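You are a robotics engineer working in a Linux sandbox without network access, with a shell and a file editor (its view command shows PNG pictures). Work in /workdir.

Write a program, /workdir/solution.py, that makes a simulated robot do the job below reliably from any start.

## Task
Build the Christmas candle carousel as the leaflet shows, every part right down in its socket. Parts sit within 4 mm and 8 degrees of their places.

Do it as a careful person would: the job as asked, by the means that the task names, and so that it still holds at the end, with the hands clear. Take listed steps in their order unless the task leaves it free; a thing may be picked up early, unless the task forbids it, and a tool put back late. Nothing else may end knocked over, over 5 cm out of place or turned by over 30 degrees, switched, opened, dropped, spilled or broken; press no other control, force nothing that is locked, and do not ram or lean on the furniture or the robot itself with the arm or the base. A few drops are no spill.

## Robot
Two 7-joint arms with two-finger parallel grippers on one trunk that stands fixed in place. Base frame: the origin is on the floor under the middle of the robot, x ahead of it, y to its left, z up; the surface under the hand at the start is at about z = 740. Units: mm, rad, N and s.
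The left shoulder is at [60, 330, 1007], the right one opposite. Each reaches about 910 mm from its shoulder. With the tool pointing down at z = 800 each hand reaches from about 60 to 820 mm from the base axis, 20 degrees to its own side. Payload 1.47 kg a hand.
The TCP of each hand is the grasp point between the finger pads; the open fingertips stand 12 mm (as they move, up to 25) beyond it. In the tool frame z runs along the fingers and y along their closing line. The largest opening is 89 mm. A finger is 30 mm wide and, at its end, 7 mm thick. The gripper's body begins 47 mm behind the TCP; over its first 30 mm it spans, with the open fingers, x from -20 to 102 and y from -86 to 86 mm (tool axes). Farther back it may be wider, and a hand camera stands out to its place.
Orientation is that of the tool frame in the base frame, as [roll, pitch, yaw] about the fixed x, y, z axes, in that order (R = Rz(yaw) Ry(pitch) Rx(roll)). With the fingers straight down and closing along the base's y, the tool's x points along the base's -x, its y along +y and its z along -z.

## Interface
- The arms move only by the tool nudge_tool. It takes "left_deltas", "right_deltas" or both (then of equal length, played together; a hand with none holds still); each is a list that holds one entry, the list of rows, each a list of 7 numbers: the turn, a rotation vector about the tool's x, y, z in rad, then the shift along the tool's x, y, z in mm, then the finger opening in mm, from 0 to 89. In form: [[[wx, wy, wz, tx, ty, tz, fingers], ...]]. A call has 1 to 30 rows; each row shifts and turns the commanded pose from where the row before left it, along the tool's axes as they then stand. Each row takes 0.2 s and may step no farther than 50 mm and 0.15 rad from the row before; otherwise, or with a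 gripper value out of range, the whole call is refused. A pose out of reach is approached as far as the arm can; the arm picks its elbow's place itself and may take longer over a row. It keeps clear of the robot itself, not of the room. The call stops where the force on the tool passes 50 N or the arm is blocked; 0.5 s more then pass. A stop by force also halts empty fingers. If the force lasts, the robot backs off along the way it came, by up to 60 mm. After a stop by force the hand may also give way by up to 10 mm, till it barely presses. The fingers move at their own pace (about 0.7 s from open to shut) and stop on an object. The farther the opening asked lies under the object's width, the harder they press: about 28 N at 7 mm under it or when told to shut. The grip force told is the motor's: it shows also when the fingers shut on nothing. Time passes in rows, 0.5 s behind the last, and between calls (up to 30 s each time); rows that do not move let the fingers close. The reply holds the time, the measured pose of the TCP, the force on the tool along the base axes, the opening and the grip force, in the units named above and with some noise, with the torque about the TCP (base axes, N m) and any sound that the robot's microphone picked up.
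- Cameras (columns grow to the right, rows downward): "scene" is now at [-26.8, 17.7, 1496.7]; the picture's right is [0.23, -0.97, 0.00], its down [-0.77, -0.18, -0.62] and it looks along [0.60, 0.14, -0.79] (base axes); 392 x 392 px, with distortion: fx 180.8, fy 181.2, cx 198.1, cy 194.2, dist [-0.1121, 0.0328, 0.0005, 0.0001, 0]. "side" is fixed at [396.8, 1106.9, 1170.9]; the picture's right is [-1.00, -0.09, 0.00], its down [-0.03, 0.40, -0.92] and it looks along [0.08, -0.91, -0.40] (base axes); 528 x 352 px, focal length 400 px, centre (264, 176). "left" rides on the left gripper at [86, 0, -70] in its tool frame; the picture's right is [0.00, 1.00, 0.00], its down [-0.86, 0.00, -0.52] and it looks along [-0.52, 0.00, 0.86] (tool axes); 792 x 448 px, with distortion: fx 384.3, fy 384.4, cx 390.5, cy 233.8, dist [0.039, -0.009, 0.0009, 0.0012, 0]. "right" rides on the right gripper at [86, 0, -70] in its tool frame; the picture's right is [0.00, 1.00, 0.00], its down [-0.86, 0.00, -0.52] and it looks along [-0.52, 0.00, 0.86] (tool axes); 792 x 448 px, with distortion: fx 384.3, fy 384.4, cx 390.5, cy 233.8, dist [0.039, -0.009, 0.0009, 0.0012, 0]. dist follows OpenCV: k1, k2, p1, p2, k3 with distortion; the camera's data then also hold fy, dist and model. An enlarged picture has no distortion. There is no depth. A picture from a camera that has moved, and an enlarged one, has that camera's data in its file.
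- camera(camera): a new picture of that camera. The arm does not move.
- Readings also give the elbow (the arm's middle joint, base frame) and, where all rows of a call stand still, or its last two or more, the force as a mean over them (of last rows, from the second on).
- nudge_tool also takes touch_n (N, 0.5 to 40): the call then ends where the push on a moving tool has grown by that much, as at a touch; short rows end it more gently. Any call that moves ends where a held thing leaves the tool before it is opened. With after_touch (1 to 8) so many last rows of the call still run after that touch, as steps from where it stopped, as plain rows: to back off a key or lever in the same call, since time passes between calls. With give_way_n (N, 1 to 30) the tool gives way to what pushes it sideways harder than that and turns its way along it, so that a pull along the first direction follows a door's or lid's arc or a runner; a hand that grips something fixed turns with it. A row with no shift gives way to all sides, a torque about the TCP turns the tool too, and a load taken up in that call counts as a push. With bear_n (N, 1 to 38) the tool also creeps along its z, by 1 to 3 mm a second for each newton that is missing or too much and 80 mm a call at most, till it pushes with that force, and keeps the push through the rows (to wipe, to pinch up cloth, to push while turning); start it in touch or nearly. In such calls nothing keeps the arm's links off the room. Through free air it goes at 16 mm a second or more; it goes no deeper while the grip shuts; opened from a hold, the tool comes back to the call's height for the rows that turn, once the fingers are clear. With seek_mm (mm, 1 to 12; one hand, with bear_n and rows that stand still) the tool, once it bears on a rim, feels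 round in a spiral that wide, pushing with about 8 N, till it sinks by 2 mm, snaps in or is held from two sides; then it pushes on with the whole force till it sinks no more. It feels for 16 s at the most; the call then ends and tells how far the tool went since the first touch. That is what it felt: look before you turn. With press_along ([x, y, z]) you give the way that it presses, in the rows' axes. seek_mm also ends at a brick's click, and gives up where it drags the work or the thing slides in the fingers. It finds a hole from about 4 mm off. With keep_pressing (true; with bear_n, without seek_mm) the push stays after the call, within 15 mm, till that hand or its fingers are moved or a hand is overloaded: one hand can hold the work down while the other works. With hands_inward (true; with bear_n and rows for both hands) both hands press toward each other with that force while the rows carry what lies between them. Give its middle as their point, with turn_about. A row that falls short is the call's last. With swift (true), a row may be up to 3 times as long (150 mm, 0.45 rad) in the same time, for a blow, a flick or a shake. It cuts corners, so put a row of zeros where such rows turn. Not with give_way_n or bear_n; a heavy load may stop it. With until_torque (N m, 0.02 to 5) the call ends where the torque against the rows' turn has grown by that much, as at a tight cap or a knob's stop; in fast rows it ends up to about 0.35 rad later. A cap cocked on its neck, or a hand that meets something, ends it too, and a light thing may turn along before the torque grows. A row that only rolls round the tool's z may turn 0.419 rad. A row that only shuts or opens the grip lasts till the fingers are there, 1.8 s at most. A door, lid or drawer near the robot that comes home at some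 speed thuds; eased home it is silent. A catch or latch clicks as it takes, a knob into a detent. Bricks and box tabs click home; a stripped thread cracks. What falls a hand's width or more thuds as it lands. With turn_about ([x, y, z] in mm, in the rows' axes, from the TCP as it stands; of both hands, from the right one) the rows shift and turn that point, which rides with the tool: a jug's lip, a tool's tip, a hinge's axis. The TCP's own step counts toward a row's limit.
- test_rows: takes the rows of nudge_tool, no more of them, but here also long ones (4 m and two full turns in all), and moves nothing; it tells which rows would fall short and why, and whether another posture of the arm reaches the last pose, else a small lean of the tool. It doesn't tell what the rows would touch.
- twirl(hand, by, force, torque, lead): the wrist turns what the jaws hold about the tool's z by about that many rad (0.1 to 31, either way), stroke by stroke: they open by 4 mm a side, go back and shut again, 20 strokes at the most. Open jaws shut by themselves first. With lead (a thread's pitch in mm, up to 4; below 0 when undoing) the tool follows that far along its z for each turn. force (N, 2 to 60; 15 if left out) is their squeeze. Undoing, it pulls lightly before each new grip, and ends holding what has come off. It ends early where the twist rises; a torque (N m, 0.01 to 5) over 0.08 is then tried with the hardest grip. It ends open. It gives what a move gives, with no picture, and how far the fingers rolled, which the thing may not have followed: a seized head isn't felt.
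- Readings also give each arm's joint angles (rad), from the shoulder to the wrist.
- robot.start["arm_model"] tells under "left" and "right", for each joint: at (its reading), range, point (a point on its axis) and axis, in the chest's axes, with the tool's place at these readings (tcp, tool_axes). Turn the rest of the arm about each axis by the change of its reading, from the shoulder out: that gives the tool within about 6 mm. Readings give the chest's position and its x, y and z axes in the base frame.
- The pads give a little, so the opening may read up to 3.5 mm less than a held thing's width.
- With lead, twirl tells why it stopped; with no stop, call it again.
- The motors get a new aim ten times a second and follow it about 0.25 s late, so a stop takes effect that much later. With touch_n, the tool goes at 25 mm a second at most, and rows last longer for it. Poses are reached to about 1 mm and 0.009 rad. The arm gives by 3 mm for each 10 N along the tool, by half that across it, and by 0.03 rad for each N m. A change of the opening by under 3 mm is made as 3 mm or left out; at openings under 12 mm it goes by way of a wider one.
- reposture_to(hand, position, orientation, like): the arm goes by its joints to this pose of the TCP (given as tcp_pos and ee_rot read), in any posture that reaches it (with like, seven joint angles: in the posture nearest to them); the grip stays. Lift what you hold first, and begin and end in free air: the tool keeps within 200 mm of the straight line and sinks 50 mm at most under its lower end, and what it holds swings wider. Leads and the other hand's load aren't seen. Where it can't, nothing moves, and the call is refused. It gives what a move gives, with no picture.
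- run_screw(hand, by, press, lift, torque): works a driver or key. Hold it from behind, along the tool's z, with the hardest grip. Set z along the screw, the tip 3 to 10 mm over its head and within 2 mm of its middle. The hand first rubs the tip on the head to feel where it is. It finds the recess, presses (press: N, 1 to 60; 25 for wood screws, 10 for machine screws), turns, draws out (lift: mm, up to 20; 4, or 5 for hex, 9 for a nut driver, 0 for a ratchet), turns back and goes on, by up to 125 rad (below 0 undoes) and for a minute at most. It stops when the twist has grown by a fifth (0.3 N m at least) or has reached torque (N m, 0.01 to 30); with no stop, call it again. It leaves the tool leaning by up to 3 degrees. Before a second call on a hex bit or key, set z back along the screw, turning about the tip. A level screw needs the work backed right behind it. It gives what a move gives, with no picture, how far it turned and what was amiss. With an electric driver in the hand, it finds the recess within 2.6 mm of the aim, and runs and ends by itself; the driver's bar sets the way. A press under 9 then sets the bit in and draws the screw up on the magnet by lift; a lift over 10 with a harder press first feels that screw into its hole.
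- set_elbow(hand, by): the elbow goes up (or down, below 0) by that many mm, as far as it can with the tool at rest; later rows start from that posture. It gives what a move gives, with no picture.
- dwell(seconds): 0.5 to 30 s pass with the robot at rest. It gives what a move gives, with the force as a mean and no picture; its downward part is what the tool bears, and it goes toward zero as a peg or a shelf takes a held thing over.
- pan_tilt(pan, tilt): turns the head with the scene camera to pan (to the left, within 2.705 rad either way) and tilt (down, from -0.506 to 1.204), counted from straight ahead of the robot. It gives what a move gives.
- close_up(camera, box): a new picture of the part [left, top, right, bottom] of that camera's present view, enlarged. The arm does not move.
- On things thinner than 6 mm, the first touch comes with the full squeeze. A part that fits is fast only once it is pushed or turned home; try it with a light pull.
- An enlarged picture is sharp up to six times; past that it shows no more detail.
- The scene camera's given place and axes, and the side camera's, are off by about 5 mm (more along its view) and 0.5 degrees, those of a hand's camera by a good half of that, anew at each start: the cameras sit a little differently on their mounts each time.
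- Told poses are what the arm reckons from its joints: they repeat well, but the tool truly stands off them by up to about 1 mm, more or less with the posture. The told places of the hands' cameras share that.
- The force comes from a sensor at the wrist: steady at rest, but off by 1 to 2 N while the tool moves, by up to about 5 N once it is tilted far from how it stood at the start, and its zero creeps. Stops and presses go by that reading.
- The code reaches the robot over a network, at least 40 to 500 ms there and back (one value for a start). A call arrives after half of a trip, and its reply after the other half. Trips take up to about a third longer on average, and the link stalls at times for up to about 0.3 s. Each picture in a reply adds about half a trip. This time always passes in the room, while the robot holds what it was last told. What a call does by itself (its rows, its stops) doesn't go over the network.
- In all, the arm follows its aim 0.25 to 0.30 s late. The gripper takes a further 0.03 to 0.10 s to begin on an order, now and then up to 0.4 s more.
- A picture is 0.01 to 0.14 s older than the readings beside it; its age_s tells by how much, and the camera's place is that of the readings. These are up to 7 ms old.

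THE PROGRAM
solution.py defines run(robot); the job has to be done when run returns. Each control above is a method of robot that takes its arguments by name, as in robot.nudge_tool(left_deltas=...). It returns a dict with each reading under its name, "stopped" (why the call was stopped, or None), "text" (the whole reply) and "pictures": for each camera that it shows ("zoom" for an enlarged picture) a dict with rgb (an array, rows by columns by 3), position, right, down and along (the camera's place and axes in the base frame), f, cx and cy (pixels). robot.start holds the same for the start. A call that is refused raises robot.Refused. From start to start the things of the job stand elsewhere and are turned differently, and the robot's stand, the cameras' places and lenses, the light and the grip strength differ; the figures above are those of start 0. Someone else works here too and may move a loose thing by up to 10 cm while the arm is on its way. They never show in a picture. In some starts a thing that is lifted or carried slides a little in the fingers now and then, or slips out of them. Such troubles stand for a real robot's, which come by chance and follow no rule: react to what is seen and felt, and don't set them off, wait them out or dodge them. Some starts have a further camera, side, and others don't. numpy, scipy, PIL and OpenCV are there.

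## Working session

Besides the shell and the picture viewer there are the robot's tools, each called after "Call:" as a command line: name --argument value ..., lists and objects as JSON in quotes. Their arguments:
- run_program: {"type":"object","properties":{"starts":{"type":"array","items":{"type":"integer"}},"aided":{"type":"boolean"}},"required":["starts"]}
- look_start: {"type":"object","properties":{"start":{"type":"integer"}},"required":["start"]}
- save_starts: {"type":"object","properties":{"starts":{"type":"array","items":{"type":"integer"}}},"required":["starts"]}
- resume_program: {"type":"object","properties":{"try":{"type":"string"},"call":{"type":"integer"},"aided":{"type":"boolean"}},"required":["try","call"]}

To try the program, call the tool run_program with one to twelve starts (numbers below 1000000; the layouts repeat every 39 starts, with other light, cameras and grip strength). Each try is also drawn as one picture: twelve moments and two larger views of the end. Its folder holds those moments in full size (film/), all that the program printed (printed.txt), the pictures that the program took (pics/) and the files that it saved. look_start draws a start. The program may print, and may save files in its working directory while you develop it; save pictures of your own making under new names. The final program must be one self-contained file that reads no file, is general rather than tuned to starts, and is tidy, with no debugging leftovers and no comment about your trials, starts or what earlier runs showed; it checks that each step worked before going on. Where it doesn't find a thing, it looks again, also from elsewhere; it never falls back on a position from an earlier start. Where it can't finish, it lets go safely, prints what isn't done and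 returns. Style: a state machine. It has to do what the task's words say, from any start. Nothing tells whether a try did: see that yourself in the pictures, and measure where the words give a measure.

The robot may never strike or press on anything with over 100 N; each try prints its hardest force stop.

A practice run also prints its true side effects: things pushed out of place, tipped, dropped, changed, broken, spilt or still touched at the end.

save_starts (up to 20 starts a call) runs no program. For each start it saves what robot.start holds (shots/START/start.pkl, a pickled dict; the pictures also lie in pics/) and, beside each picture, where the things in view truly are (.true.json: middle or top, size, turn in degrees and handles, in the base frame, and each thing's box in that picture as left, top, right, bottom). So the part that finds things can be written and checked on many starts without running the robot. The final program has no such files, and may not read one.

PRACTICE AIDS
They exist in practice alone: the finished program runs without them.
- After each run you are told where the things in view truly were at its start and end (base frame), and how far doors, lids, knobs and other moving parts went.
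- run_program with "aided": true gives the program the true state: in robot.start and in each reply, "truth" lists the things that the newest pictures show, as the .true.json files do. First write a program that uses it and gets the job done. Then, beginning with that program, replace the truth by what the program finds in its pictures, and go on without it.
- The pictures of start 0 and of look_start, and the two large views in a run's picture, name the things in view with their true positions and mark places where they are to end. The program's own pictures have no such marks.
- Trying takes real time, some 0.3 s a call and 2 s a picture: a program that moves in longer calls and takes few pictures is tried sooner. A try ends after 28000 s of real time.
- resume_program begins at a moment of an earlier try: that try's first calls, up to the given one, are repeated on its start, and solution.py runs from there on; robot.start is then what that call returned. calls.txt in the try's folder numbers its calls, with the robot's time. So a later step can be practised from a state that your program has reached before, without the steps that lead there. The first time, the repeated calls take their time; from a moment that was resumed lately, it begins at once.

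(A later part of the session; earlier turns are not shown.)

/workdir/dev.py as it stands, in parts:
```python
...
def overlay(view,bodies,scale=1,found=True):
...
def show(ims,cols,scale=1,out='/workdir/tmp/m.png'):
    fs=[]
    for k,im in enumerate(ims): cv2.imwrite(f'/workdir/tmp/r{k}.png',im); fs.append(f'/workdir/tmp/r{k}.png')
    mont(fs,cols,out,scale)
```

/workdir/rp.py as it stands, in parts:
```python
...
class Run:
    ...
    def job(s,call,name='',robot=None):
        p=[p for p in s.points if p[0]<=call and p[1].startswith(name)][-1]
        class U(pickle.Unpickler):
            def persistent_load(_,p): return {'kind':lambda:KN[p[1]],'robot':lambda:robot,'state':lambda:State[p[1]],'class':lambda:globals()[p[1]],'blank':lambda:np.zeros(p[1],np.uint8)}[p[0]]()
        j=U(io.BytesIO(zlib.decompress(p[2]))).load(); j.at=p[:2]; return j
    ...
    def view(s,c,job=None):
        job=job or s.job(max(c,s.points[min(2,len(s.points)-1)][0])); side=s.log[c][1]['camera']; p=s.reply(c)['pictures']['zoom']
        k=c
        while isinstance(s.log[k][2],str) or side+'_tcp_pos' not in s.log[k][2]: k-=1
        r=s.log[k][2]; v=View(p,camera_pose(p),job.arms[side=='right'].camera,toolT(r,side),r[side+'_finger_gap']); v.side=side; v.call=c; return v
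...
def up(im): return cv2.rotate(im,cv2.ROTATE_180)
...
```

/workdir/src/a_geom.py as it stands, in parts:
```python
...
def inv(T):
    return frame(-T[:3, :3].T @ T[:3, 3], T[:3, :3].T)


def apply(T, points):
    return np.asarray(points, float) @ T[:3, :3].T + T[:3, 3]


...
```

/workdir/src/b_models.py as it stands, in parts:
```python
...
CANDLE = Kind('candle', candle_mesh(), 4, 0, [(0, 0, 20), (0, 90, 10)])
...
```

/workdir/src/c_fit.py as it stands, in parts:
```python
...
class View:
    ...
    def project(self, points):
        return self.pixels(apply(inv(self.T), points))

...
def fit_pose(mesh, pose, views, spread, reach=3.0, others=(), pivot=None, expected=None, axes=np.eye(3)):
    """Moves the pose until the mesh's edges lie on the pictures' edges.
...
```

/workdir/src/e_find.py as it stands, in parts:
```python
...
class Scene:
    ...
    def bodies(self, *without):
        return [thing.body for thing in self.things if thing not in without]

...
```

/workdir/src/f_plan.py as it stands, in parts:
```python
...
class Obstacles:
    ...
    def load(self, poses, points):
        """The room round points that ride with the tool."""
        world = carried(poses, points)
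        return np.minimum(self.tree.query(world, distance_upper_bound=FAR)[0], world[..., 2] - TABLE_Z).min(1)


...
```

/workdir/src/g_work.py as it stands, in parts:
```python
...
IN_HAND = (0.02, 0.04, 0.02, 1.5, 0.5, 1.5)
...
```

```bash
cd /workdir && cat build.py devrun.py rp.py dev.py ed.py lg.py
```

```text
"""build.py final | dev [RUNDIR CALL[:STATE]] [-x extra.py] [-s 'stop expr']"""
import glob,sys,pickle,base64
a=sys.argv[1:]
def opt(k):
    if k in a: i=a.index(k); v=a[i+1]; del a[i:i+2]; return v
extra,stop=opt('-x'),opt('-s')
s=''.join(open(f).read() for f in sorted(glob.glob('src/*.py')))
if a[0]=='final': s=''.join(l for l in s.splitlines(True) if not l.rstrip().endswith('# DBG'))
else:
    s+='\n\n'+open('devrun.py').read()
    if len(a)>1:
        pts=pickle.load(open(f'runs/{a[1]}/log.pkl','rb'))[2]; c,_,n=a[2].partition(':')
        p=[p for p in pts if p[0]==int(c) and p[1].startswith(n)][0]
        s+=f'\nRESUME={(p[0],p[1],base64.b64encode(p[2]).decode())!r}\n'; print('resume',p[:2])
    if stop: s+=f'\nSTOP=lambda job,state: {stop}\n'
    if extra: s+='\n'+open(extra).read()
open('solution.py','w').write(s); compile(s,'solution.py','exec'); print(len(s.splitlines()),'lines')
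import pickle,io,base64,zlib,time,traceback
DBG=1
np.set_printoptions(precision=2,suppress=True,linewidth=200)
def note(*a): print(*[x[:42] if isinstance(x,str) and x.startswith('stopped in') and 'as much as' in x else x for x in a],flush=True)
KINDS_BY_NAME={k.name:k for k in Scene.KINDS}
class Recorder:
    def __init__(s,robot,calls=0): s.robot=robot; s.start=robot.start; s.Refused=robot.Refused; s.log=[]; s.calls=calls; s.points=[]; s.t0=time.time()
    def __getattr__(s,name):
        def call(**kw):
            try: r=getattr(s.robot,name)(**kw)
            except s.Refused as e: s.calls+=1; s.log.append((name,kw,str(e))); raise
            s.calls+=1; k=dict(r); k['pictures']={c:{**p,'rgb':cv2.imencode('.png',p['rgb'])[1]} for c,p in r.get('pictures',{}).items()}
            s.log.append((name,kw,k)); return r
        return call
def freeze(job):
    class P(pickle.Pickler):
        def persistent_id(s,o):
            if isinstance(o,Kind): return ('kind',o.name)
            if o is REC: return ('robot',)
            if isinstance(o,State): return ('state',o.name)
            if isinstance(o,type) and globals().get(o.__name__) is o and o.__name__!='Rotation' and o.__name__!='cKDTree': return ('class',o.__name__)
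            if isinstance(o,np.ndarray) and o.ndim==3 and o.dtype==np.uint8: return ('blank',o.shape)
    b=io.BytesIO(); P(b,2).dump(job); return zlib.compress(b.getvalue())
def thaw(data):
    class U(pickle.Unpickler):
        def persistent_load(s,p):
            return {'kind':lambda:KINDS_BY_NAME[p[1]],'robot':lambda:REC,'state':lambda:State[p[1]],'class':lambda:globals()[p[1]],'blank':lambda:np.zeros(p[1],np.uint8)}[p[0]]()
    return U(io.BytesIO(zlib.decompress(data))).load()
def checkpoint(job,state):
    note(f'[{REC.calls}] {state.name} t={job.arms[0].readings["time_s"]:.0f} real={time.time()-REC.t0:.0f}')
    REC.points.append((REC.calls,state.name,freeze(job)))
    if STOP and STOP(job,state): raise SystemExit
RESUME=None; STOP=None; _run=run
def run(robot):
    global REC
    REC=Recorder(robot,RESUME[0] if RESUME else 0); first=REC.calls
    try:
        if RESUME:
            job,state=thaw(base64.b64decode(RESUME[2])),State[RESUME[1]]
            while state is not State.DONE: checkpoint(job,state); state=job.step(state)
        else: _run(REC)
    except SystemExit: pass
    except Exception: print(traceback.format_exc())
    finally: pickle.dump((first,REC.log,REC.points,dict(robot.start)),open('log.pkl','wb'))
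"""offline access to logged runs"""
from dev import *
import io,zlib
KN={k.name:k for k in Scene.KINDS}
class Run:
    def __init__(s,*names):
        s.log={}; s.points=[]
        for n in names:
            first,log,pts,start=pickle.load(open(f'/workdir/runs/{n}/log.pkl','rb'))
            if first==0: s.start=start
            s.log={k:v for k,v in s.log.items() if k<=first}; s.log.update(enumerate(log,first+1)); s.points=[p for p in s.points if p[0]<first]+pts
    def job(s,call,name='',robot=None):
        p=[p for p in s.points if p[0]<=call and p[1].startswith(name)][-1]
        class U(pickle.Unpickler):
            def persistent_load(_,p): return {'kind':lambda:KN[p[1]],'robot':lambda:robot,'state':lambda:State[p[1]],'class':lambda:globals()[p[1]],'blank':lambda:np.zeros(p[1],np.uint8)}[p[0]]()
        j=U(io.BytesIO(zlib.decompress(p[2]))).load(); j.at=p[:2]; return j
    def reply(s,c):
        r=dict(s.log[c][2]); r['pictures']={k:{**p,'rgb':cv2.imdecode(p['rgb'],1)} for k,p in r['pictures'].items()}; return r
    def shots(s,a=0,b=1e9): return [c for c in s.log if s.log[c][0]=='close_up' and a<=c<=b]
    def view(s,c,job=None):
        job=job or s.job(max(c,s.points[min(2,len(s.points)-1)][0])); side=s.log[c][1]['camera']; p=s.reply(c)['pictures']['zoom']
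        k=c
        while isinstance(s.log[k][2],str) or side+'_tcp_pos' not in s.log[k][2]: k-=1
        r=s.log[k][2]; v=View(p,camera_pose(p),job.arms[side=='right'].camera,toolT(r,side),r[side+'_finger_gap']); v.side=side; v.call=c; return v
    def replay(s,call,name='',steps=1):
        run=s
        class Rb:
            Refused=KeyError; start=run.start if hasattr(run,'start') else None
            def __getattr__(r,n):
                def f(**kw):
                    r.c+=1
                    if r.c not in run.log or run.log[r.c][0]!=n: raise SystemExit(f'diverged at {r.c}: {n}')
                    return run.reply(r.c)
                return f
        rb=Rb(); j=s.job(call,name,rb); rb.c=j.at[0]; st=State[j.at[1]]
        try:
            for _ in range(steps): print(rb.c,st.name); st=j.step(st)
        except SystemExit as e: print(e)
        return j,st
def up(im): return cv2.rotate(im,cv2.ROTATE_180)
if __name__=='__main__':
    R=Run(*sys.argv[1].split(',')); ims=[]
    for c in map(int,sys.argv[4:]):
        im=up(R.view(c).rgb[...,::-1]); cv2.putText(im,str(c),(5,18),0,0.55,(0,255,255),2); ims.append(im)
    show(ims,int(sys.argv[2]),float(sys.argv[3]))
import glob,pickle,json,sys,os
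for _f in sorted(glob.glob('/workdir/src/*.py')):
    if os.path.basename(_f)[0] in os.environ.get('SRC','abcdefghijklmnopqrstuvwxyz'):
        exec(compile(open(_f).read(),_f,'exec'))
DBG=int(os.environ.get('DBG',0))
def note(*a):
    if DBG: print(*a)
from mont import mont
np.set_printoptions(precision=2,suppress=True,linewidth=200)
def camT(c):
    R=np.array([c['right'],c['down'],c['along']],float).T; u,_,v=np.linalg.svd(R)
    return frame(c['position'],u@v)
def toolT(st,h): return frame(st[h+'_tcp_pos'],Rotation.from_euler('xyz',st[h+'_ee_rot']).as_matrix())
def overlay(view,bodies,scale=1,found=True):
    im=cv2.resize(view.rgb[...,::-1],None,fx=scale,fy=scale,interpolation=cv2.INTER_CUBIC)
    for k,(m,T) in enumerate(bodies):
        _,_,p,d=contour(view,m,T,[b for j,b in enumerate(bodies) if j!=k],count=700)
        if not len(p): continue
        uv=view.project(apply(T,p))
        for u in uv: 
            x,y=np.round((u+.5)*scale-.5).astype(int); im[y,x]=(255,255,0)
    return im
def show(ims,cols,scale=1,out='/workdir/tmp/m.png'):
    fs=[]
    for k,im in enumerate(ims): cv2.imwrite(f'/workdir/tmp/r{k}.png',im); fs.append(f'/workdir/tmp/r{k}.png')
    mont(fs,cols,out,scale)
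def sub(f,a,b):
    f='/workdir/src/'+f if '/' not in f and not f.startswith('dev') else f
    s=open(f).read(); assert s.count(a)==1,(f,a,s.count(a)); open(f,'w').write(s.replace(a,b))
def between(f,a,b,new):
    f='/workdir/src/'+f; s=open(f).read(); assert s.count(a)==1,(f,a,s.count(a)); i=s.index(a); j=s.index(b,i+len(a)) if b else len(s)
    open(f,'w').write(s[:i]+new+s[j:])
import pickle,sys,numpy as np
np.set_printoptions(precision=2,suppress=True,linewidth=200)
first,log,pts,start=pickle.load(open(f'runs/{sys.argv[1]}/log.pkl','rb'))
a,b=int(sys.argv[2]),int(sys.argv[3]); full=len(sys.argv)>4
for i,(n,kw,r) in enumerate(log,first+1):
    if a<=i<=b:
        h='right' if 'right_deltas' in kw or 'right' in (kw.get('hand'),kw.get('camera')) else 'left'
        o={k:(v if 'deltas' not in k else (len(v[0]),np.sum(v[0],0)[:6].round(2).tolist(),v[0][-1][6])) for k,v in kw.items()}
        if isinstance(r,str): print(i,n,o,'REFUSED',r); continue
        print(i,n,str(o)[:170],'|',r.get(h+'_tcp_pos'),r.get(h+'_ee_rot'),'F',r.get(h+'_force'),r.get(h+'_ft_torque'),r.get(h+'_finger_gap'),r.get(h+'_grasp_force'),r['stopped'])
        if full: print('    ',[l for l in r['text'].split('\n') if not l.startswith(('left_','right_','chest','head','time'))])
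```

```bash
cd /workdir && tail -n 75 runs/017_start31/printed.txt && python lg.py 017_start31 245 300 | cut -c1-260
```

```text
   travel left 7 [-0.16 -0.    0.16  0.01 -0.02 -0.01  0.02] [0.38 0.01]
   found candle at [510, 303, 783] [-0.46 -0.06 -0.37] [-0.5  0.   3.2] z 744.28 0.91 1.0 127
   settle 3 [0.21 0.34 0.59] 0.0073
   down [-0.21  0.06  0.51] [0.1 0.4 0.4] None
   grip 14.0 13.9 18.0 [0.1 0.2 0.6]
   lifted 14.0 [0.3 0.3 0.1]
   hold [-0.51  0.23 -0.1 ] [-0.8  0.5  0.1] y 0.23 1.11 0.81 0.96 372
[234] CARRY t=474 real=492
   travel left 22 [-0.24  0.04  0.44  0.01 -0.32  0.01  0.15] [0.29 0.01]
[236] INSERT t=481 real=499
   hold [-1.41 -0.47  1.12] [-0.4 -1.6  0.3] y -0.47 1.11 0.87 0.99 164
   found base at [468, -48, 761] [-0.25  0.76 -0.22] [ 0. -0. -0.] z 739.51 0.92 0.95 541
   around turntable at [469, -50, 853] 0.7 0.08
   settle 3 [-0.18  0.43  0.11] 0.004
   hold [ 1.23  0.04 -1.  ] [ 0.4  2.  -0.2] y 0.04 0.69 0.86 0.99 252
   found base at [467, -47, 761] [-0.02 -0.02 -0.05] [ 0.  -0.   0.1] z 739.46 0.93 0.97 527
   miss [ 3.51 -1.22 18.71]
   settle 2 [-0.08  0.32 -0.26] 0.0085
   hold [ 0.44 -0.28 -0.18] [ 0.1 -0.2  0.1] y -0.28 0.35 0.81 0.99 259
   found base at [467, -47, 760] [-0.    0.16  0.02] [ 0.  0. -0.] z 739.48 0.94 0.97 543
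   miss [ 0.46 -0.18 18.38]
   in [ 0.64 -0.04 -1.22] [-0.2  0.6  0.5] stopped in row 15 (left hand): the force o
[245] RELEASE t=494 real=518
   found base at [467, -47, 760] [ 0.19 -0.14  0.19] [ 0. -0.  0.] z 739.67 0.92 0.97 523
   found candle at [549, -71, 798] [-0.6  -0.2   0.35] [ 0.1  0.7 -0.6] z 759.57 0.83 0.99 133
   seated candle 3 [-0.12 -0.2  -1.06] [-0.4  0.4  0. ]
[248] CHOOSE t=497 real=521
[248] PICK t=497 real=524
   plan candle at [499, 166, 782] left  lean -10 cost 1.2
   travel left 22 [-0.6   0.04  0.63 -0.   -0.17  0.03  0.13] [1.4  0.01]
   found candle at [499, 166, 782] [-0.49  2.67 -0.21] [ 0.8  0.1 -1.8] z 743.65 0.86 0.99 125
   settle 3 [-0.02  0.13 -0.06] 0.0077
   down [ 0.32  0.17 -0.54] [-0.1  0.5 -0.1] None
   grip 14.0 13.9 19.6 [-0.2  0.3  0.3]
   lifted 14.0 [-0.4  0.5 -0.2]
   hold [ 0.91 -0.72 -0.42] [-0.2  0.9  0.1] y -0.72 0.13 0.85 0.99 382
[257] CARRY t=515 real=538
   travel left 26 [-0.4   0.02  0.43  0.01 -0.16 -0.02  0.11] [0.63 0.  ]
[258] INSERT t=522 real=545
   hold [-0.31  0.55  0.18] [0.3 0.3 0. ] y 0.55 0.39 0.88 0.98 170
   found base at [468, -47, 761] [ 0.8  -0.87  0.12] [-0.1 -0.  -0. ] z 739.79 0.9 0.9 544
   settle 1 [-0.3   0.11 -0.23] 0.0051
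   hold [-3.45  0.22  2.39] [-0.3 -2.5 -0.6] y 0.22 0.8 0.83 0.98 260
   found base at [468, -48, 761] [ 0.01  0.09 -0.26] [ 0.  -0.1  0. ] z 739.53 0.91 0.93 529
   miss [-0.87 -6.38 16.72]
   settle 2 [ 0.07 -0.28 -0.04] 0.0021
   hold [0.36 0.06 0.08] [-0.   0.5 -0. ] y 0.06 0.9 0.87 0.98 276
   found base at [468, -48, 761] [-0.14  0.03 -0.46] [0. 0. 0.] z 739.06 0.91 0.93 513
   miss [ 0.39  1.04 18.34]
   settle 6 [ 0.41 -0.04  0.46] 0.0091
   hold [-0.25  0.02 -0.6 ] [ 0.2  0.2 -0.1] y 0.02 0.7 0.85 0.98 270
   found base at [468, -48, 760] [ 0.04 -0.04  0.37] [-0.  0. -0.] z 739.43 0.93 0.93 516
   miss [-0.65  0.13 17.81]
   in [ 0.25 -0.47 13.01] [0.5 0.3 0.4] stopped in row 7 (left hand): the force on
   settle 8 [0.46 0.23 0.29] 0.0071
   hold [ 0.7  -0.42 -0.39] [0.  0.4 0.1] y -0.42 0.27 0.85 0.98 254
   found base at [468, -48, 760] [-0.08  0.12  0.21] [-0. -0. -0.] z 739.64 0.93 0.94 523
   miss [-0.51  0.82 17.76]
   settle 1 [-0.19  0.28  0.04] 0.0009
   hold [-0.69  0.33  0.38] [-0.1 -0.8  0. ] y 0.33 0.68 0.82 0.98 267
   found base at [468, -48, 761] [ 0.05 -0.18 -0.11] [ 0. -0. -0.] z 739.53 0.91 0.93 525
   miss [ 0.11 -1.67 17.82]
   settle 2 [-0.37  0.19  0.29] 0.0029
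   hold [-0.19 -0.01  0.61] [ 0.1  0.1 -0. ] y -0.01 0.57 0.83 0.98 272
   found base at [468, -48, 761] [ 0.17  0.03 -0.13] [-0.  0.  0.] z 739.4 0.92 0.94 513
   miss [ 0.05 -0.37 17.29]
   in [ 0.35 -0.67 12.39] [0.4 0.4 0.7] stopped in row 7 (left hand): the force on
   settle 2 [0.27 0.31 0.07] 0.004
   hold [-0.39  0.19  0.04] [-0.1  0.5 -0.1] y 0.19 0.89 0.82 0.98 268
   found base at [468, -48, 760] [-0.06 -0.29  0.03] [-0. -0. -0.] z 739.42 0.92 0.94 518
   miss [ 0.1  -0.02 17.92]
   in [ 0.44 -0.25 12.62] [0.5 0.4 0.4] stopped in row 7 (left hand): the force on
INSERT: the candle does not find its seat
[297] RECOVER t=563 real=599
[297] GIVE_UP t=563 real=599
245 nudge_tool {'left_deltas': (15, [0.0, 0.0, 0.0, 4.1, 0.17, 22.0], 5.885061100701238), 'touch_n': 4} | [551.9, -72.2, 830.8] [-3.136, 0.176, -0.339] F [-0.2, 0.6, 0.5] [-0.12, -0.01, 0.02] 14.0 18.0 stopped in row 15 (left hand): the force on the tool chang
246 nudge_tool {'left_deltas': (2, [0.0, 0.0, 0.0, 0.0, 0.0, 0.0], 24.885061100701236)} | [552.0, -72.2, 830.8] [-3.135, 0.176, -0.338] F [0.0, 0.8, 0.1] [-0.13, 0.0, 0.02] 24.8 0.0 None
247 nudge_tool {'left_deltas': (4, [0.0, 0.0, 0.0, -7.34, -0.3, -39.32], 24.885061100701236)} | [551.5, -72.2, 870.8] [-3.136, 0.176, -0.338] F [-0.2, 0.6, 0.0] [-0.09, -0.02, 0.01] 24.8 0.1 None
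248 close_up {'camera': 'left', 'box': [0, 0, 792, 448]} | None None F None None None None None
249 nudge_tool {'left_deltas': (22, [0.16, 0.02, 1.03, -178.0, -96.19, 39.74], 24.885061100701236)} | [498.7, 163.0, 859.2] [3.141, 0.173, -1.377] F [0.0, 0.3, 0.4] [-0.06, 0.0, 0.01] 24.8 0.1 None
250 close_up {'camera': 'left', 'box': [0, 0, 792, 448]} | None None F None None None None None
251 nudge_tool {'left_deltas': (2, [0.0, -0.02, 0.01, -1.12, -1.0, 5.73], 24.885061100701236)} | [499.1, 166.1, 854.4] [-3.133, 0.192, -1.384] F [-0.1, 0.4, -0.1] [-0.05, -0.01, 0.0] 24.8 0.0 None
252 nudge_tool {'left_deltas': (2, [-0.0, 0.0, 0.0, 0.35, -0.03, 0.2], 24.885061100701236)} | [499.3, 166.0, 853.8] [-3.133, 0.192, -1.384] F [0.0, 0.3, -0.1] [-0.04, 0.0, 0.0] 24.8 0.0 None
253 nudge_tool {'left_deltas': (2, [0.0, -0.0, -0.0, 0.26, 0.07, -0.03], 24.885061100701236)} | [499.3, 165.2, 853.8] [-3.133, 0.192, -1.384] F [0.0, 0.2, -0.1] [-0.03, 0.0, -0.01] 24.8 0.0 None
254 nudge_tool {'left_deltas': (8, [0.0, 0.0, 0.0, 7.51, 0.16, 38.33], 24.885061100701236), 'touch_n': 6} | [499.6, 165.5, 814.2] [-3.135, 0.192, -1.384] F [-0.1, 0.5, -0.1] [-0.07, -0.02, 0.0] 24.8 0.0 None
255 nudge_tool {'left_deltas': (3, [0.0, 0.0, 0.0, 0.0, 0.0, 0.0], 5.885061100701238)} | [499.5, 165.3, 814.5] [-3.135, 0.192, -1.384] F [-0.2, 0.3, 0.3] [-0.04, 0.0, -0.01] 14.0 19.6 None
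256 nudge_tool {'left_deltas': (6, [0.0, 0.0, 0.0, -8.65, -0.18, -44.16], 5.885061100701238)} | [499.2, 165.3, 860.1] [-3.135, 0.192, -1.384] F [-0.4, 0.5, -0.2] [-0.07, -0.04, -0.02] 14.0 19.5 None
257 close_up {'camera': 'left', 'box': [195, 195, 583, 415]} | None None F None None None None None
258 nudge_tool {'left_deltas': (26, [-0.3, -0.04, -2.69, 2.38, 97.15, -13.38], 5.885061100701238)} | [492.8, 36.0, 870.8] [-3.133, 0.194, 1.316] F [0.2, 0.2, 0.0] [-0.03, 0.04, -0.01] 14.0 18.9 None
259 close_up {'camera': 'left', 'box': [0, 0, 792, 448]} | None None F None None None None None
260 nudge_tool {'left_deltas': (3, [0.0, 0.0, -0.0, 3.88, 1.05, 21.06], 5.885061100701238)} | [493.7, 35.7, 849.6] [-3.135, 0.194, 1.316] F [0.4, 0.1, 0.2] [0.0, 0.06, -0.02] 14.0 19.6 None
261 close_up {'camera': 'left', 'box': [120, 113, 653, 415]} | None None F None None None None None
262 nudge_tool {'left_deltas': (2, [0.0, 0.04, -0.0, 2.77, -0.76, -2.14], 5.885061100701238)} | [493.8, 39.7, 851.4] [-3.136, 0.145, 1.314] F [0.5, 0.3, 0.2] [-0.03, 0.08, -0.01] 14.0 19.7 None
263 nudge_tool {'left_deltas': (2, [0.0, -0.0, -0.0, -0.06, 0.08, 0.11], 5.885061100701238)} | [493.7, 39.5, 851.2] [-3.136, 0.153, 1.314] F [0.4, 0.1, 0.4] [0.0, 0.06, -0.01] 14.0 19.0 None
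264 close_up {'camera': 'left', 'box': [136, 127, 642, 413]} | None None F None None None None None
265 nudge_tool {'left_deltas': (2, [0.0, 0.0, -0.0, -0.6, 0.01, 0.22], 5.885061100701238)} | [493.4, 39.1, 850.9] [-3.136, 0.153, 1.314] F [0.2, 0.4, 0.1] [-0.05, 0.03, -0.01] 14.0 20.0 None
266 nudge_tool {'left_deltas': (2, [0.0, -0.0, -0.0, 0.1, 0.07, 0.02], 5.885061100701238)} | [493.4, 39.2, 850.8] [-3.136, 0.153, 1.314] F [0.3, 0.4, 0.3] [-0.04, 0.06, -0.01] 14.0 19.3 None
267 nudge_tool {'left_deltas': (2, [-0.0, 0.0, 0.0, -0.53, -0.22, 0.05], 5.885061100701238)} | [492.7, 38.5, 850.8] [-3.136, 0.153, 1.314] F [0.3, 0.2, 0.1] [-0.01, 0.05, -0.01] 14.0 19.2 None
268 nudge_tool {'left_deltas': (2, [0.0, 0.0, -0.0, 0.03, 0.6, -0.04], 5.885061100701238)} | [493.7, 38.1, 850.6] [-3.136, 0.153, 1.314] F [0.4, 0.2, 0.3] [0.0, 0.07, -0.02] 14.0 20.0 None
269 nudge_tool {'left_deltas': (2, [-0.0, -0.0, 0.0, 0.33, -0.44, -0.13], 5.885061100701238)} | [492.7, 39.3, 850.3] [-3.136, 0.153, 1.314] F [0.5, 0.4, 0.5] [-0.04, 0.08, -0.01] 14.0 19.9 None
270 nudge_tool {'left_deltas': (2, [0.0, 0.0, -0.0, -0.65, 0.34, -0.15], 5.885061100701238)} | [492.9, 38.5, 850.4] [-3.136, 0.153, 1.314] F [0.3, 0.3, 0.1] [-0.04, 0.05, -0.01] 14.0 19.2 None
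271 close_up {'camera': 'left', 'box': [136, 125, 643, 412]} | None None F None None None None None
272 nudge_tool {'left_deltas': (15, [0.0, 0.0, 0.0, 3.25, 0.25, 21.56], 5.885061100701238), 'touch_n': 4} | [493.8, 37.9, 845.6] [-3.136, 0.153, 1.314] F [0.5, 0.3, 0.4] [-0.02, 0.08, -0.01] 14.0 19.9 stopped in row 7 (left hand): the force on the tool changed
273 close_up {'camera': 'left', 'box': [0, 0, 792, 448]} | None None F None None None None None
274 nudge_tool {'left_deltas': (1, [0.0, 0.0, 0.0, -0.6, -0.05, -3.96], 5.885061100701238)} | [493.2, 38.1, 849.4] [-3.136, 0.153, 1.314] F [0.4, 0.2, -0.1] [-0.02, 0.08, -0.02] 14.0 19.4 None
275 nudge_tool {'left_deltas': (2, [-0.0, -0.01, 0.0, 0.88, 0.14, -1.3], 5.885061100701238)} | [493.7, 39.0, 850.8] [-3.136, 0.153, 1.314] F [0.5, 0.2, 0.2] [-0.01, 0.08, -0.01] 14.0 19.8 None
276 nudge_tool {'left_deltas': (2, [-0.0, -0.02, 0.0, 1.0, -0.12, 0.01], 5.885061100701238)} | [493.8, 40.3, 850.2] [-3.138, 0.172, 1.314] F [0.6, 0.0, -0.1] [0.01, 0.1, -0.02] 14.0 19.3 None
277 nudge_tool {'left_deltas': (2, [-0.0, 0.0, 0.0, -0.47, -0.22, -0.05], 5.885061100701238)} | [493.9, 38.9, 850.6] [-3.138, 0.172, 1.314] F [0.5, 0.4, 0.2] [-0.04, 0.1, -0.02] 14.0 19.2 None
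278 nudge_tool {'left_deltas': (2, [0.0, 0.0, -0.0, 0.3, 0.21, -0.01], 5.885061100701238)} | [493.7, 40.3, 850.6] [-3.138, 0.172, 1.314] F [0.4, 0.1, 0.2] [0.01, 0.07, -0.02] 14.0 19.4 None
279 nudge_tool {'left_deltas': (2, [-0.0, -0.0, 0.0, 0.04, -0.17, 0.06], 5.885061100701238)} | [493.4, 40.4, 850.5] [-3.138, 0.172, 1.314] F [0.3, 0.1, 0.2] [0.0, 0.06, -0.01] 14.0 19.7 None
280 nudge_tool {'left_deltas': (2, [0.0, 0.0, -0.0, -0.57, 0.23, 0.07], 5.885061100701238)} | [493.4, 39.3, 850.5] [-3.138, 0.172, 1.314] F [0.5, 0.2, 0.0] [-0.01, 0.08, -0.01] 14.0 19.6 None
281 nudge_tool {'left_deltas': (2, [0.0, -0.0, -0.0, 0.47, 0.31, -0.06], 5.885061100701238)} | [494.3, 40.0, 850.1] [-3.138, 0.172, 1.314] F [0.3, 0.1, 0.2] [0.0, 0.05, -0.01] 14.0 19.3 None
282 nudge_tool {'left_deltas': (2, [-0.0, 0.0, 0.0, -0.24, -0.53, -0.12], 5.885061100701238)} | [493.3, 39.5, 850.2] [-3.138, 0.172, 1.314] F [0.3, 0.3, 0.1] [-0.04, 0.06, -0.01] 14.0 19.5 None
283 close_up {'camera': 'left', 'box': [132, 124, 646, 415]} | None None F None None None None None
284 nudge_tool {'left_deltas': (2, [0.0, 0.0, -0.0, -0.46, 0.33, -0.03], 5.885061100701238)} | [494.0, 38.4, 850.4] [-3.138, 0.172, 1.314] F [0.4, 0.2, 0.4] [-0.02, 0.05, -0.01] 14.0 19.1 None
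285 close_up {'camera': 'left', 'box': [128, 122, 645, 415]} | None None F None None None None None
286 nudge_tool {'left_deltas': (2, [0.0, 0.02, -0.0, 0.2, -0.44, -0.33], 5.885061100701238)} | [493.1, 40.0, 851.2] [-3.136, 0.153, 1.316] F [0.5, 0.2, 0.3] [-0.01, 0.08, -0.01] 14.0 20.2 None
287 nudge_tool {'left_deltas': (2, [0.0, -0.0, -0.0, -0.66, 0.92, 0.64], 5.885061100701238)} | [494.0, 38.6, 850.4] [-3.137, 0.154, 1.314] F [0.4, 0.2, 0.2] [-0.01, 0.06, -0.01] 14.0 19.5 None
288 close_up {'camera': 'left', 'box': [132, 127, 642, 415]} | None None F None None None None None
289 nudge_tool {'left_deltas': (15, [0.0, 0.0, 0.0, 3.36, 0.15, 21.02], 5.885061100701238), 'touch_n': 4} | [494.3, 38.3, 845.5] [-3.137, 0.154, 1.314] F [0.4, 0.4, 0.7] [-0.01, 0.08, -0.02] 14.0 19.6 stopped in row 7 (left hand): the force on the tool changed
290 close_up {'camera': 'left', 'box': [0, 0, 792, 448]} | None None F None None None None None
291 nudge_tool {'left_deltas': (1, [0.0, 0.0, 0.0, -0.63, -0.03, -3.95], 5.885061100701238)} | [493.9, 38.3, 849.6] [-3.137, 0.154, 1.314] F [0.3, 0.3, 0.3] [-0.02, 0.05, -0.02] 14.0 19.0 None
292 nudge_tool {'left_deltas': (2, [0.0, 0.0, -0.0, 0.23, -0.09, -1.58], 5.885061100701238)} | [494.5, 38.5, 850.8] [-3.137, 0.154, 1.314] F [0.4, 0.4, 0.2] [-0.05, 0.06, -0.01] 14.0 20.1 None
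293 nudge_tool {'left_deltas': (2, [0.0, -0.0, -0.0, 0.45, -0.22, -0.17], 5.885061100701238)} | [493.9, 39.2, 851.0] [-3.136, 0.162, 1.314] F [0.4, 0.2, 0.2] [-0.02, 0.08, -0.01] 14.0 19.1 None
294 close_up {'camera': 'left', 'box': [134, 125, 643, 413]} | None None F None None None None None
295 nudge_tool {'left_deltas': (15, [0.0, 0.0, 0.0, 3.51, 0.18, 21.64], 5.885061100701238), 'touch_n': 4} | [494.1, 39.0, 845.7] [-3.138, 0.162, 1.314] F [0.5, 0.4, 0.4] [-0.05, 0.06, -0.01] 14.0 18.6 stopped in row 7 (left hand): the force on the tool changed
296 close_up {'camera': 'left', 'box': [0, 0, 792, 448]} | None None F None None None None None
297 nudge_tool {'left_deltas': (1, [0.0, 0.0, 0.0, -0.64, -0.03, -3.95], 5.885061100701238)} | [493.4, 39.0, 849.5] [-3.136, 0.162, 1.314] F [0.4, 0.1, 0.1] [-0.01, 0.06, -0.01] 14.0 20.1 None
```

```bash
cd /workdir && python rp.py 017_start31 2 1 257 259 261 271 273 296
```

```text
(no output)
```

View /workdir/tmp/m.png

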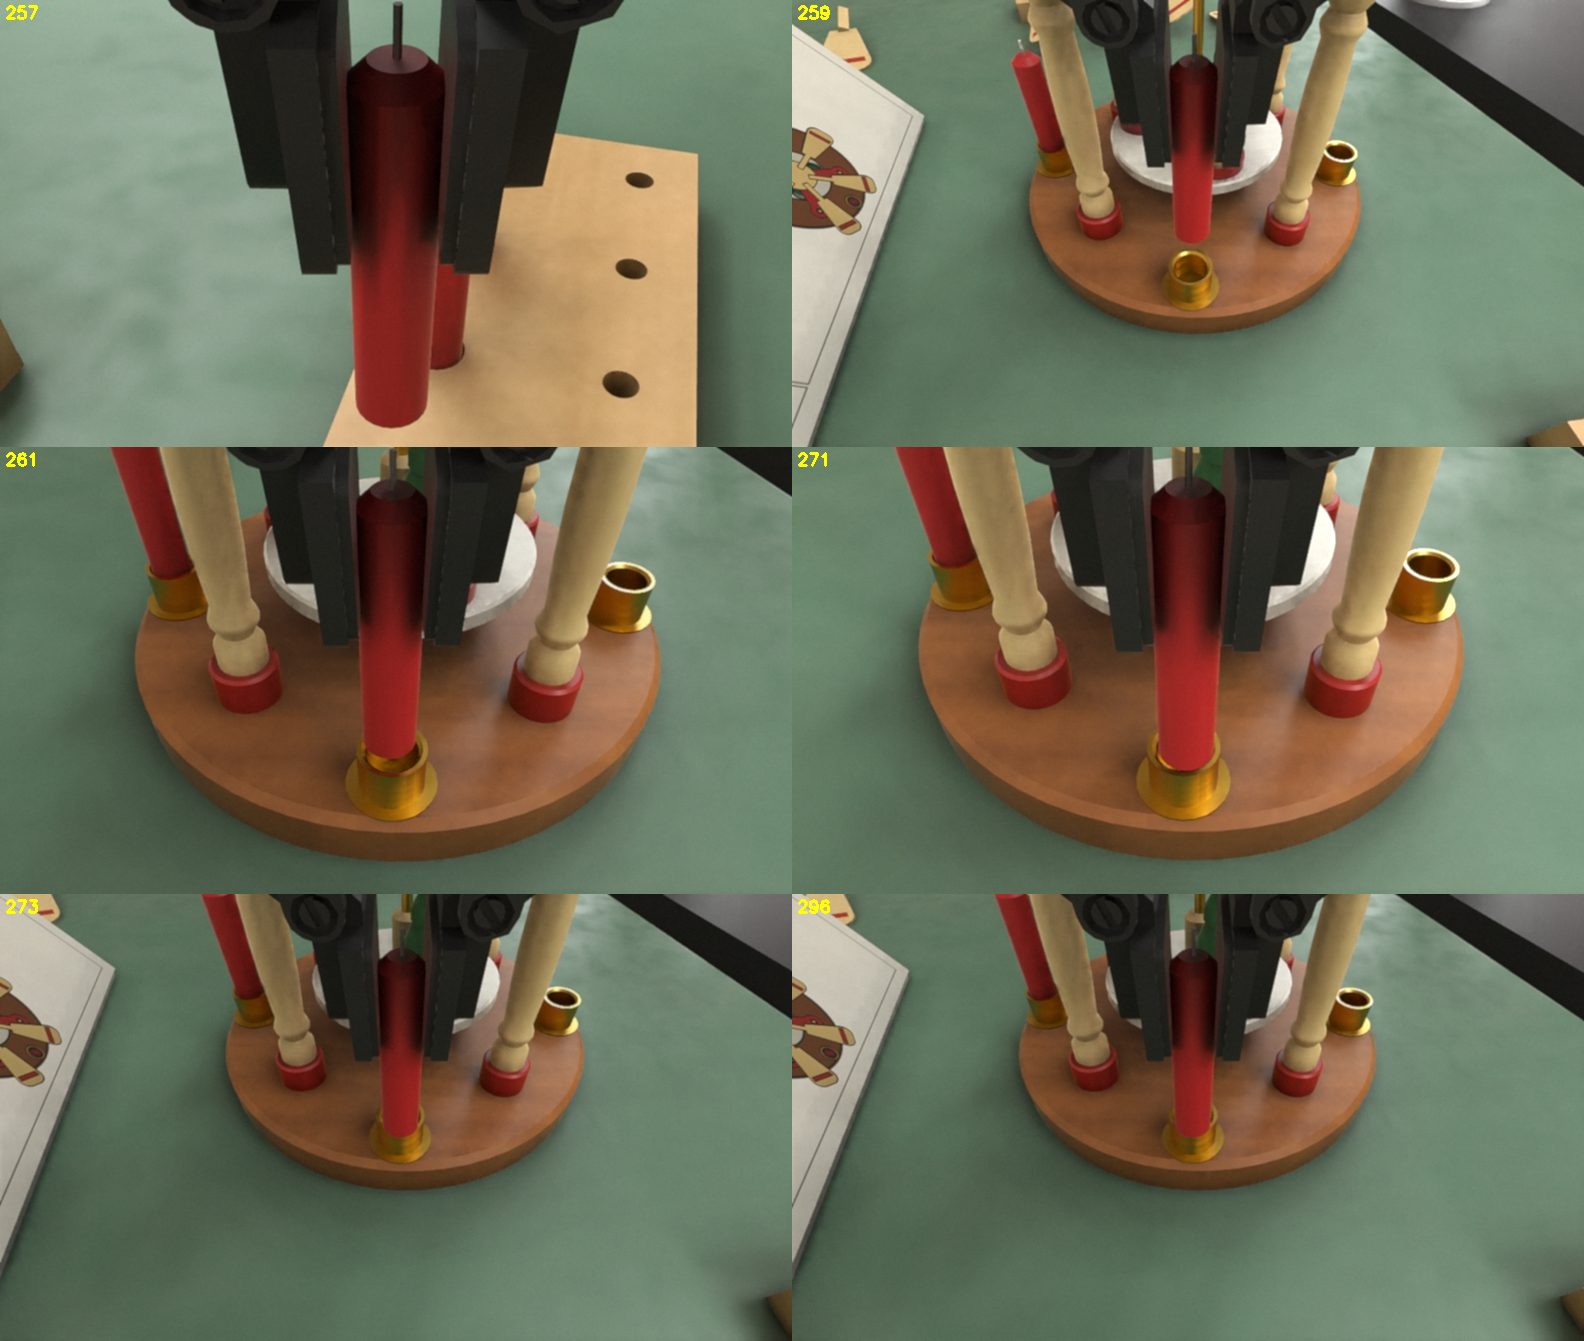

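```bash
cd /workdir && cat > t21.py <<'E'
from rp import *
R=Run('017_start31')
j=R.job(257,'CARRY'); arm=j.arms[0]; h0=arm.hold
print(h0.round(2))
ims=[]
for c in (257,259,261,264,271,283):
    v=R.view(c); others=j.scene.bodies(arm.held)
    pinch=apply(inv(h0),(0,0,15))
    T=v.tool@h0
    for k in range(4):
        f=fit_pose(CANDLE.mesh,T,[v],IN_HAND,1.5,others,pinch,axes=v.tool[:3,:3]); T=f.pose
        h=inv(v.tool)@T
        if k in(0,3): print(c,k,(apply(h,pinch)-apply(h0,pinch)).round(2),(h[:3,3]-h0[:3,3]).round(2),round(f.share,2))
    if c in(257,261):
        for TT in (v.tool@h0,T):
            im=overlay(v,[(CANDLE.mesh,TT)],2); uv=v.project(apply(TT,CANDLE.mesh.V))*2
            a=np.maximum(uv.min(0)-40,0).astype(int); im=im[:,a[0]:a[0]+300]; ims.append(up(im))
show(ims,4,1)
E
python t21.py; python -c "
import json
d=json.load(open('/workdir/shots/31/pics/000_scene.true.json'))
for t in (d if isinstance(d,list) else d.get('things',d)): print(t)" | cut -c1-250 | head -20
```

```text
[[ 0.98  0.03 -0.19 11.51]
 [ 0.03 -1.   -0.01  0.13]
 [-0.19  0.   -0.98 69.69]
 [ 0.    0.    0.    1.  ]]
257 0 [ 0.07 -0.   -0.06] [ 0.02 -0.   -0.05] 0.86
257 3 [ 0.08 -0.   -0.07] [ 0.03 -0.   -0.06] 0.86
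259 0 [-0.31  0.55  0.18] [-0.05  0.25  0.12] 0.88
259 3 [-0.47  0.57  0.32] [-0.1   0.26  0.24] 0.87
261 0 [-0.05  0.7   0.12] [0.32 0.35 0.04] 0.8
261 3 [-0.07  0.71  0.14] [0.31 0.35 0.06] 0.79
264 0 [-0.6   0.36  0.99] [0.18 0.66 0.82] 0.73
264 3 [-1.09  0.35  1.47] [0.01 0.67 1.23] 0.74
271 0 [-0.85  0.28  0.29] [-0.16  0.47  0.14] 0.74
271 3 [-0.19  0.7  -0.3 ] [ 0.06  0.26 -0.35] 0.81
283 0 [ 0.02  0.03 -0.44] [ 0.22  0.07 -0.49] 0.8
283 3 [ 0.06  0.04 -0.48] [ 0.23  0.05 -0.52] 0.81
{'name': 'carousel base', 'centre': [468.0, -47.0, 761.0], 'size': [200.0, 200.0, 42.0], 'yaw': -17.0, 'tilt': 0, 'foot_top_z': [740.0, 782.0], 'box': [164, 174, 214, 219]}
{'name': 'carousel post', 'centre': [558.0, 300.0, 814.0], 'size': [16.0, 16.0, 134.0], 'yaw': -94.0, 'tilt': 0, 'foot_top_z': [747.0, 881.0], 'box': [91, 168, 105, 189]}
{'name': 'small red candle', 'centre': [510.0, 304.0, 783.0], 'size': [14.0, 14.0, 77.0], 'yaw': -94.0, 'tilt': 0, 'foot_top_z': [745.0, 822.0], 'box': [94, 188, 103, 199]}
{'name': 'carousel post', 'centre': [554.0, 254.0, 814.0], 'size': [16.0, 16.0, 134.0], 'yaw': -94.0, 'tilt': 0, 'foot_top_z': [747.0, 881.0], 'box': [102, 167, 116, 188]}
{'name': 'small red candle', 'centre': [506.0, 258.0, 783.0], 'size': [14.0, 14.0, 77.0], 'yaw': -94.0, 'tilt': 0, 'foot_top_z': [745.0, 822.0], 'box': [106, 187, 114, 198]}
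{'name': 'carousel post', 'centre': [551.0, 209.0, 814.0], 'size': [16.0, 16.0, 134.0], 'yaw': -94.0, 'tilt': 0, 'foot_top_z': [747.0, 881.0], 'box': [115, 166, 127, 187]}
{'name': 'small red candle', 'centre': [503.0, 212.0, 783.0], 'size': [14.0, 14.0, 77.0], 'yaw': -94.0, 'tilt': 0, 'foot_top_z': [745.0, 822.0], 'box': [118, 186, 125, 197]}
{'name': 'carousel post', 'centre': [547.0, 163.0, 814.0], 'size': [16.0, 16.0, 134.0], 'yaw': -94.0, 'tilt': 0, 'foot_top_z': [747.0, 881.0], 'box': [127, 165, 138, 187]}
{'name': 'small red candle', 'centre': [499.0, 166.0, 783.0], 'size': [14.0, 14.0, 77.0], 'yaw': -94.0, 'tilt': 0, 'foot_top_z': [745.0, 822.0], 'box': [130, 185, 137, 197]}
{'name': 'carousel turntable', 'centre': [286.0, 146.0, 832.0], 'size': [96.0, 96.0, 185.0], 'yaw': -89.0, 'tilt': 0, 'foot_top_z': [740.0, 925.0], 'box': [125, 223, 155, 258]}
{'name': 'little fir tree', 'centre': [322.0, -428.0, 769.0], 'size': [27.0, 27.0, 59.0], 'yaw': 66.0, 'tilt': 0, 'foot_top_z': [740.0, 799.0], 'box': [289, 208, 298, 218]}
{'name': 'little fir tree', 'centre': [255.0, -9.0, 769.0], 'size': [27.0, 27.0, 59.0], 'yaw': -39.0, 'tilt': 0, 'foot_top_z': [740.0, 799.0], 'box': [182, 242, 190, 252]}
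{'name': 'little fir tree', 'centre': [281.0, -319.0, 769.0], 'size': [27.0, 27.0, 59.0], 'yaw': 63.0, 'tilt': 0, 'foot_top_z': [740.0, 799.0], 'box': [265, 222, 274, 232]}
{'name': 'carousel cross', 'centre': [318.0, 324.0, 746.0], 'size': [123.0, 123.0, 12.0], 'yaw': -179.0, 'tilt': 0, 'foot_top_z': [740.0, 752.0], 'box': [73, 225, 111, 264]}
{'name': 'carousel hub', 'centre': [296.0, -520.0, 750.0], 'size': [56.0, 56.0, 20.0], 'yaw': 33.0, 'tilt': 0, 'foot_top_z': [740.0, 760.0], 'box': [309, 209, 325, 225]}
{'name': 'carousel vane', 'centre': [427.0, -319.0, 762.0], 'size': [104.0, 39.0, 31.0], 'yaw': 95.0, 'tilt': 2, 'foot_top_z': [745.0, 779.0], 'box': [245, 189, 271, 199]}
```

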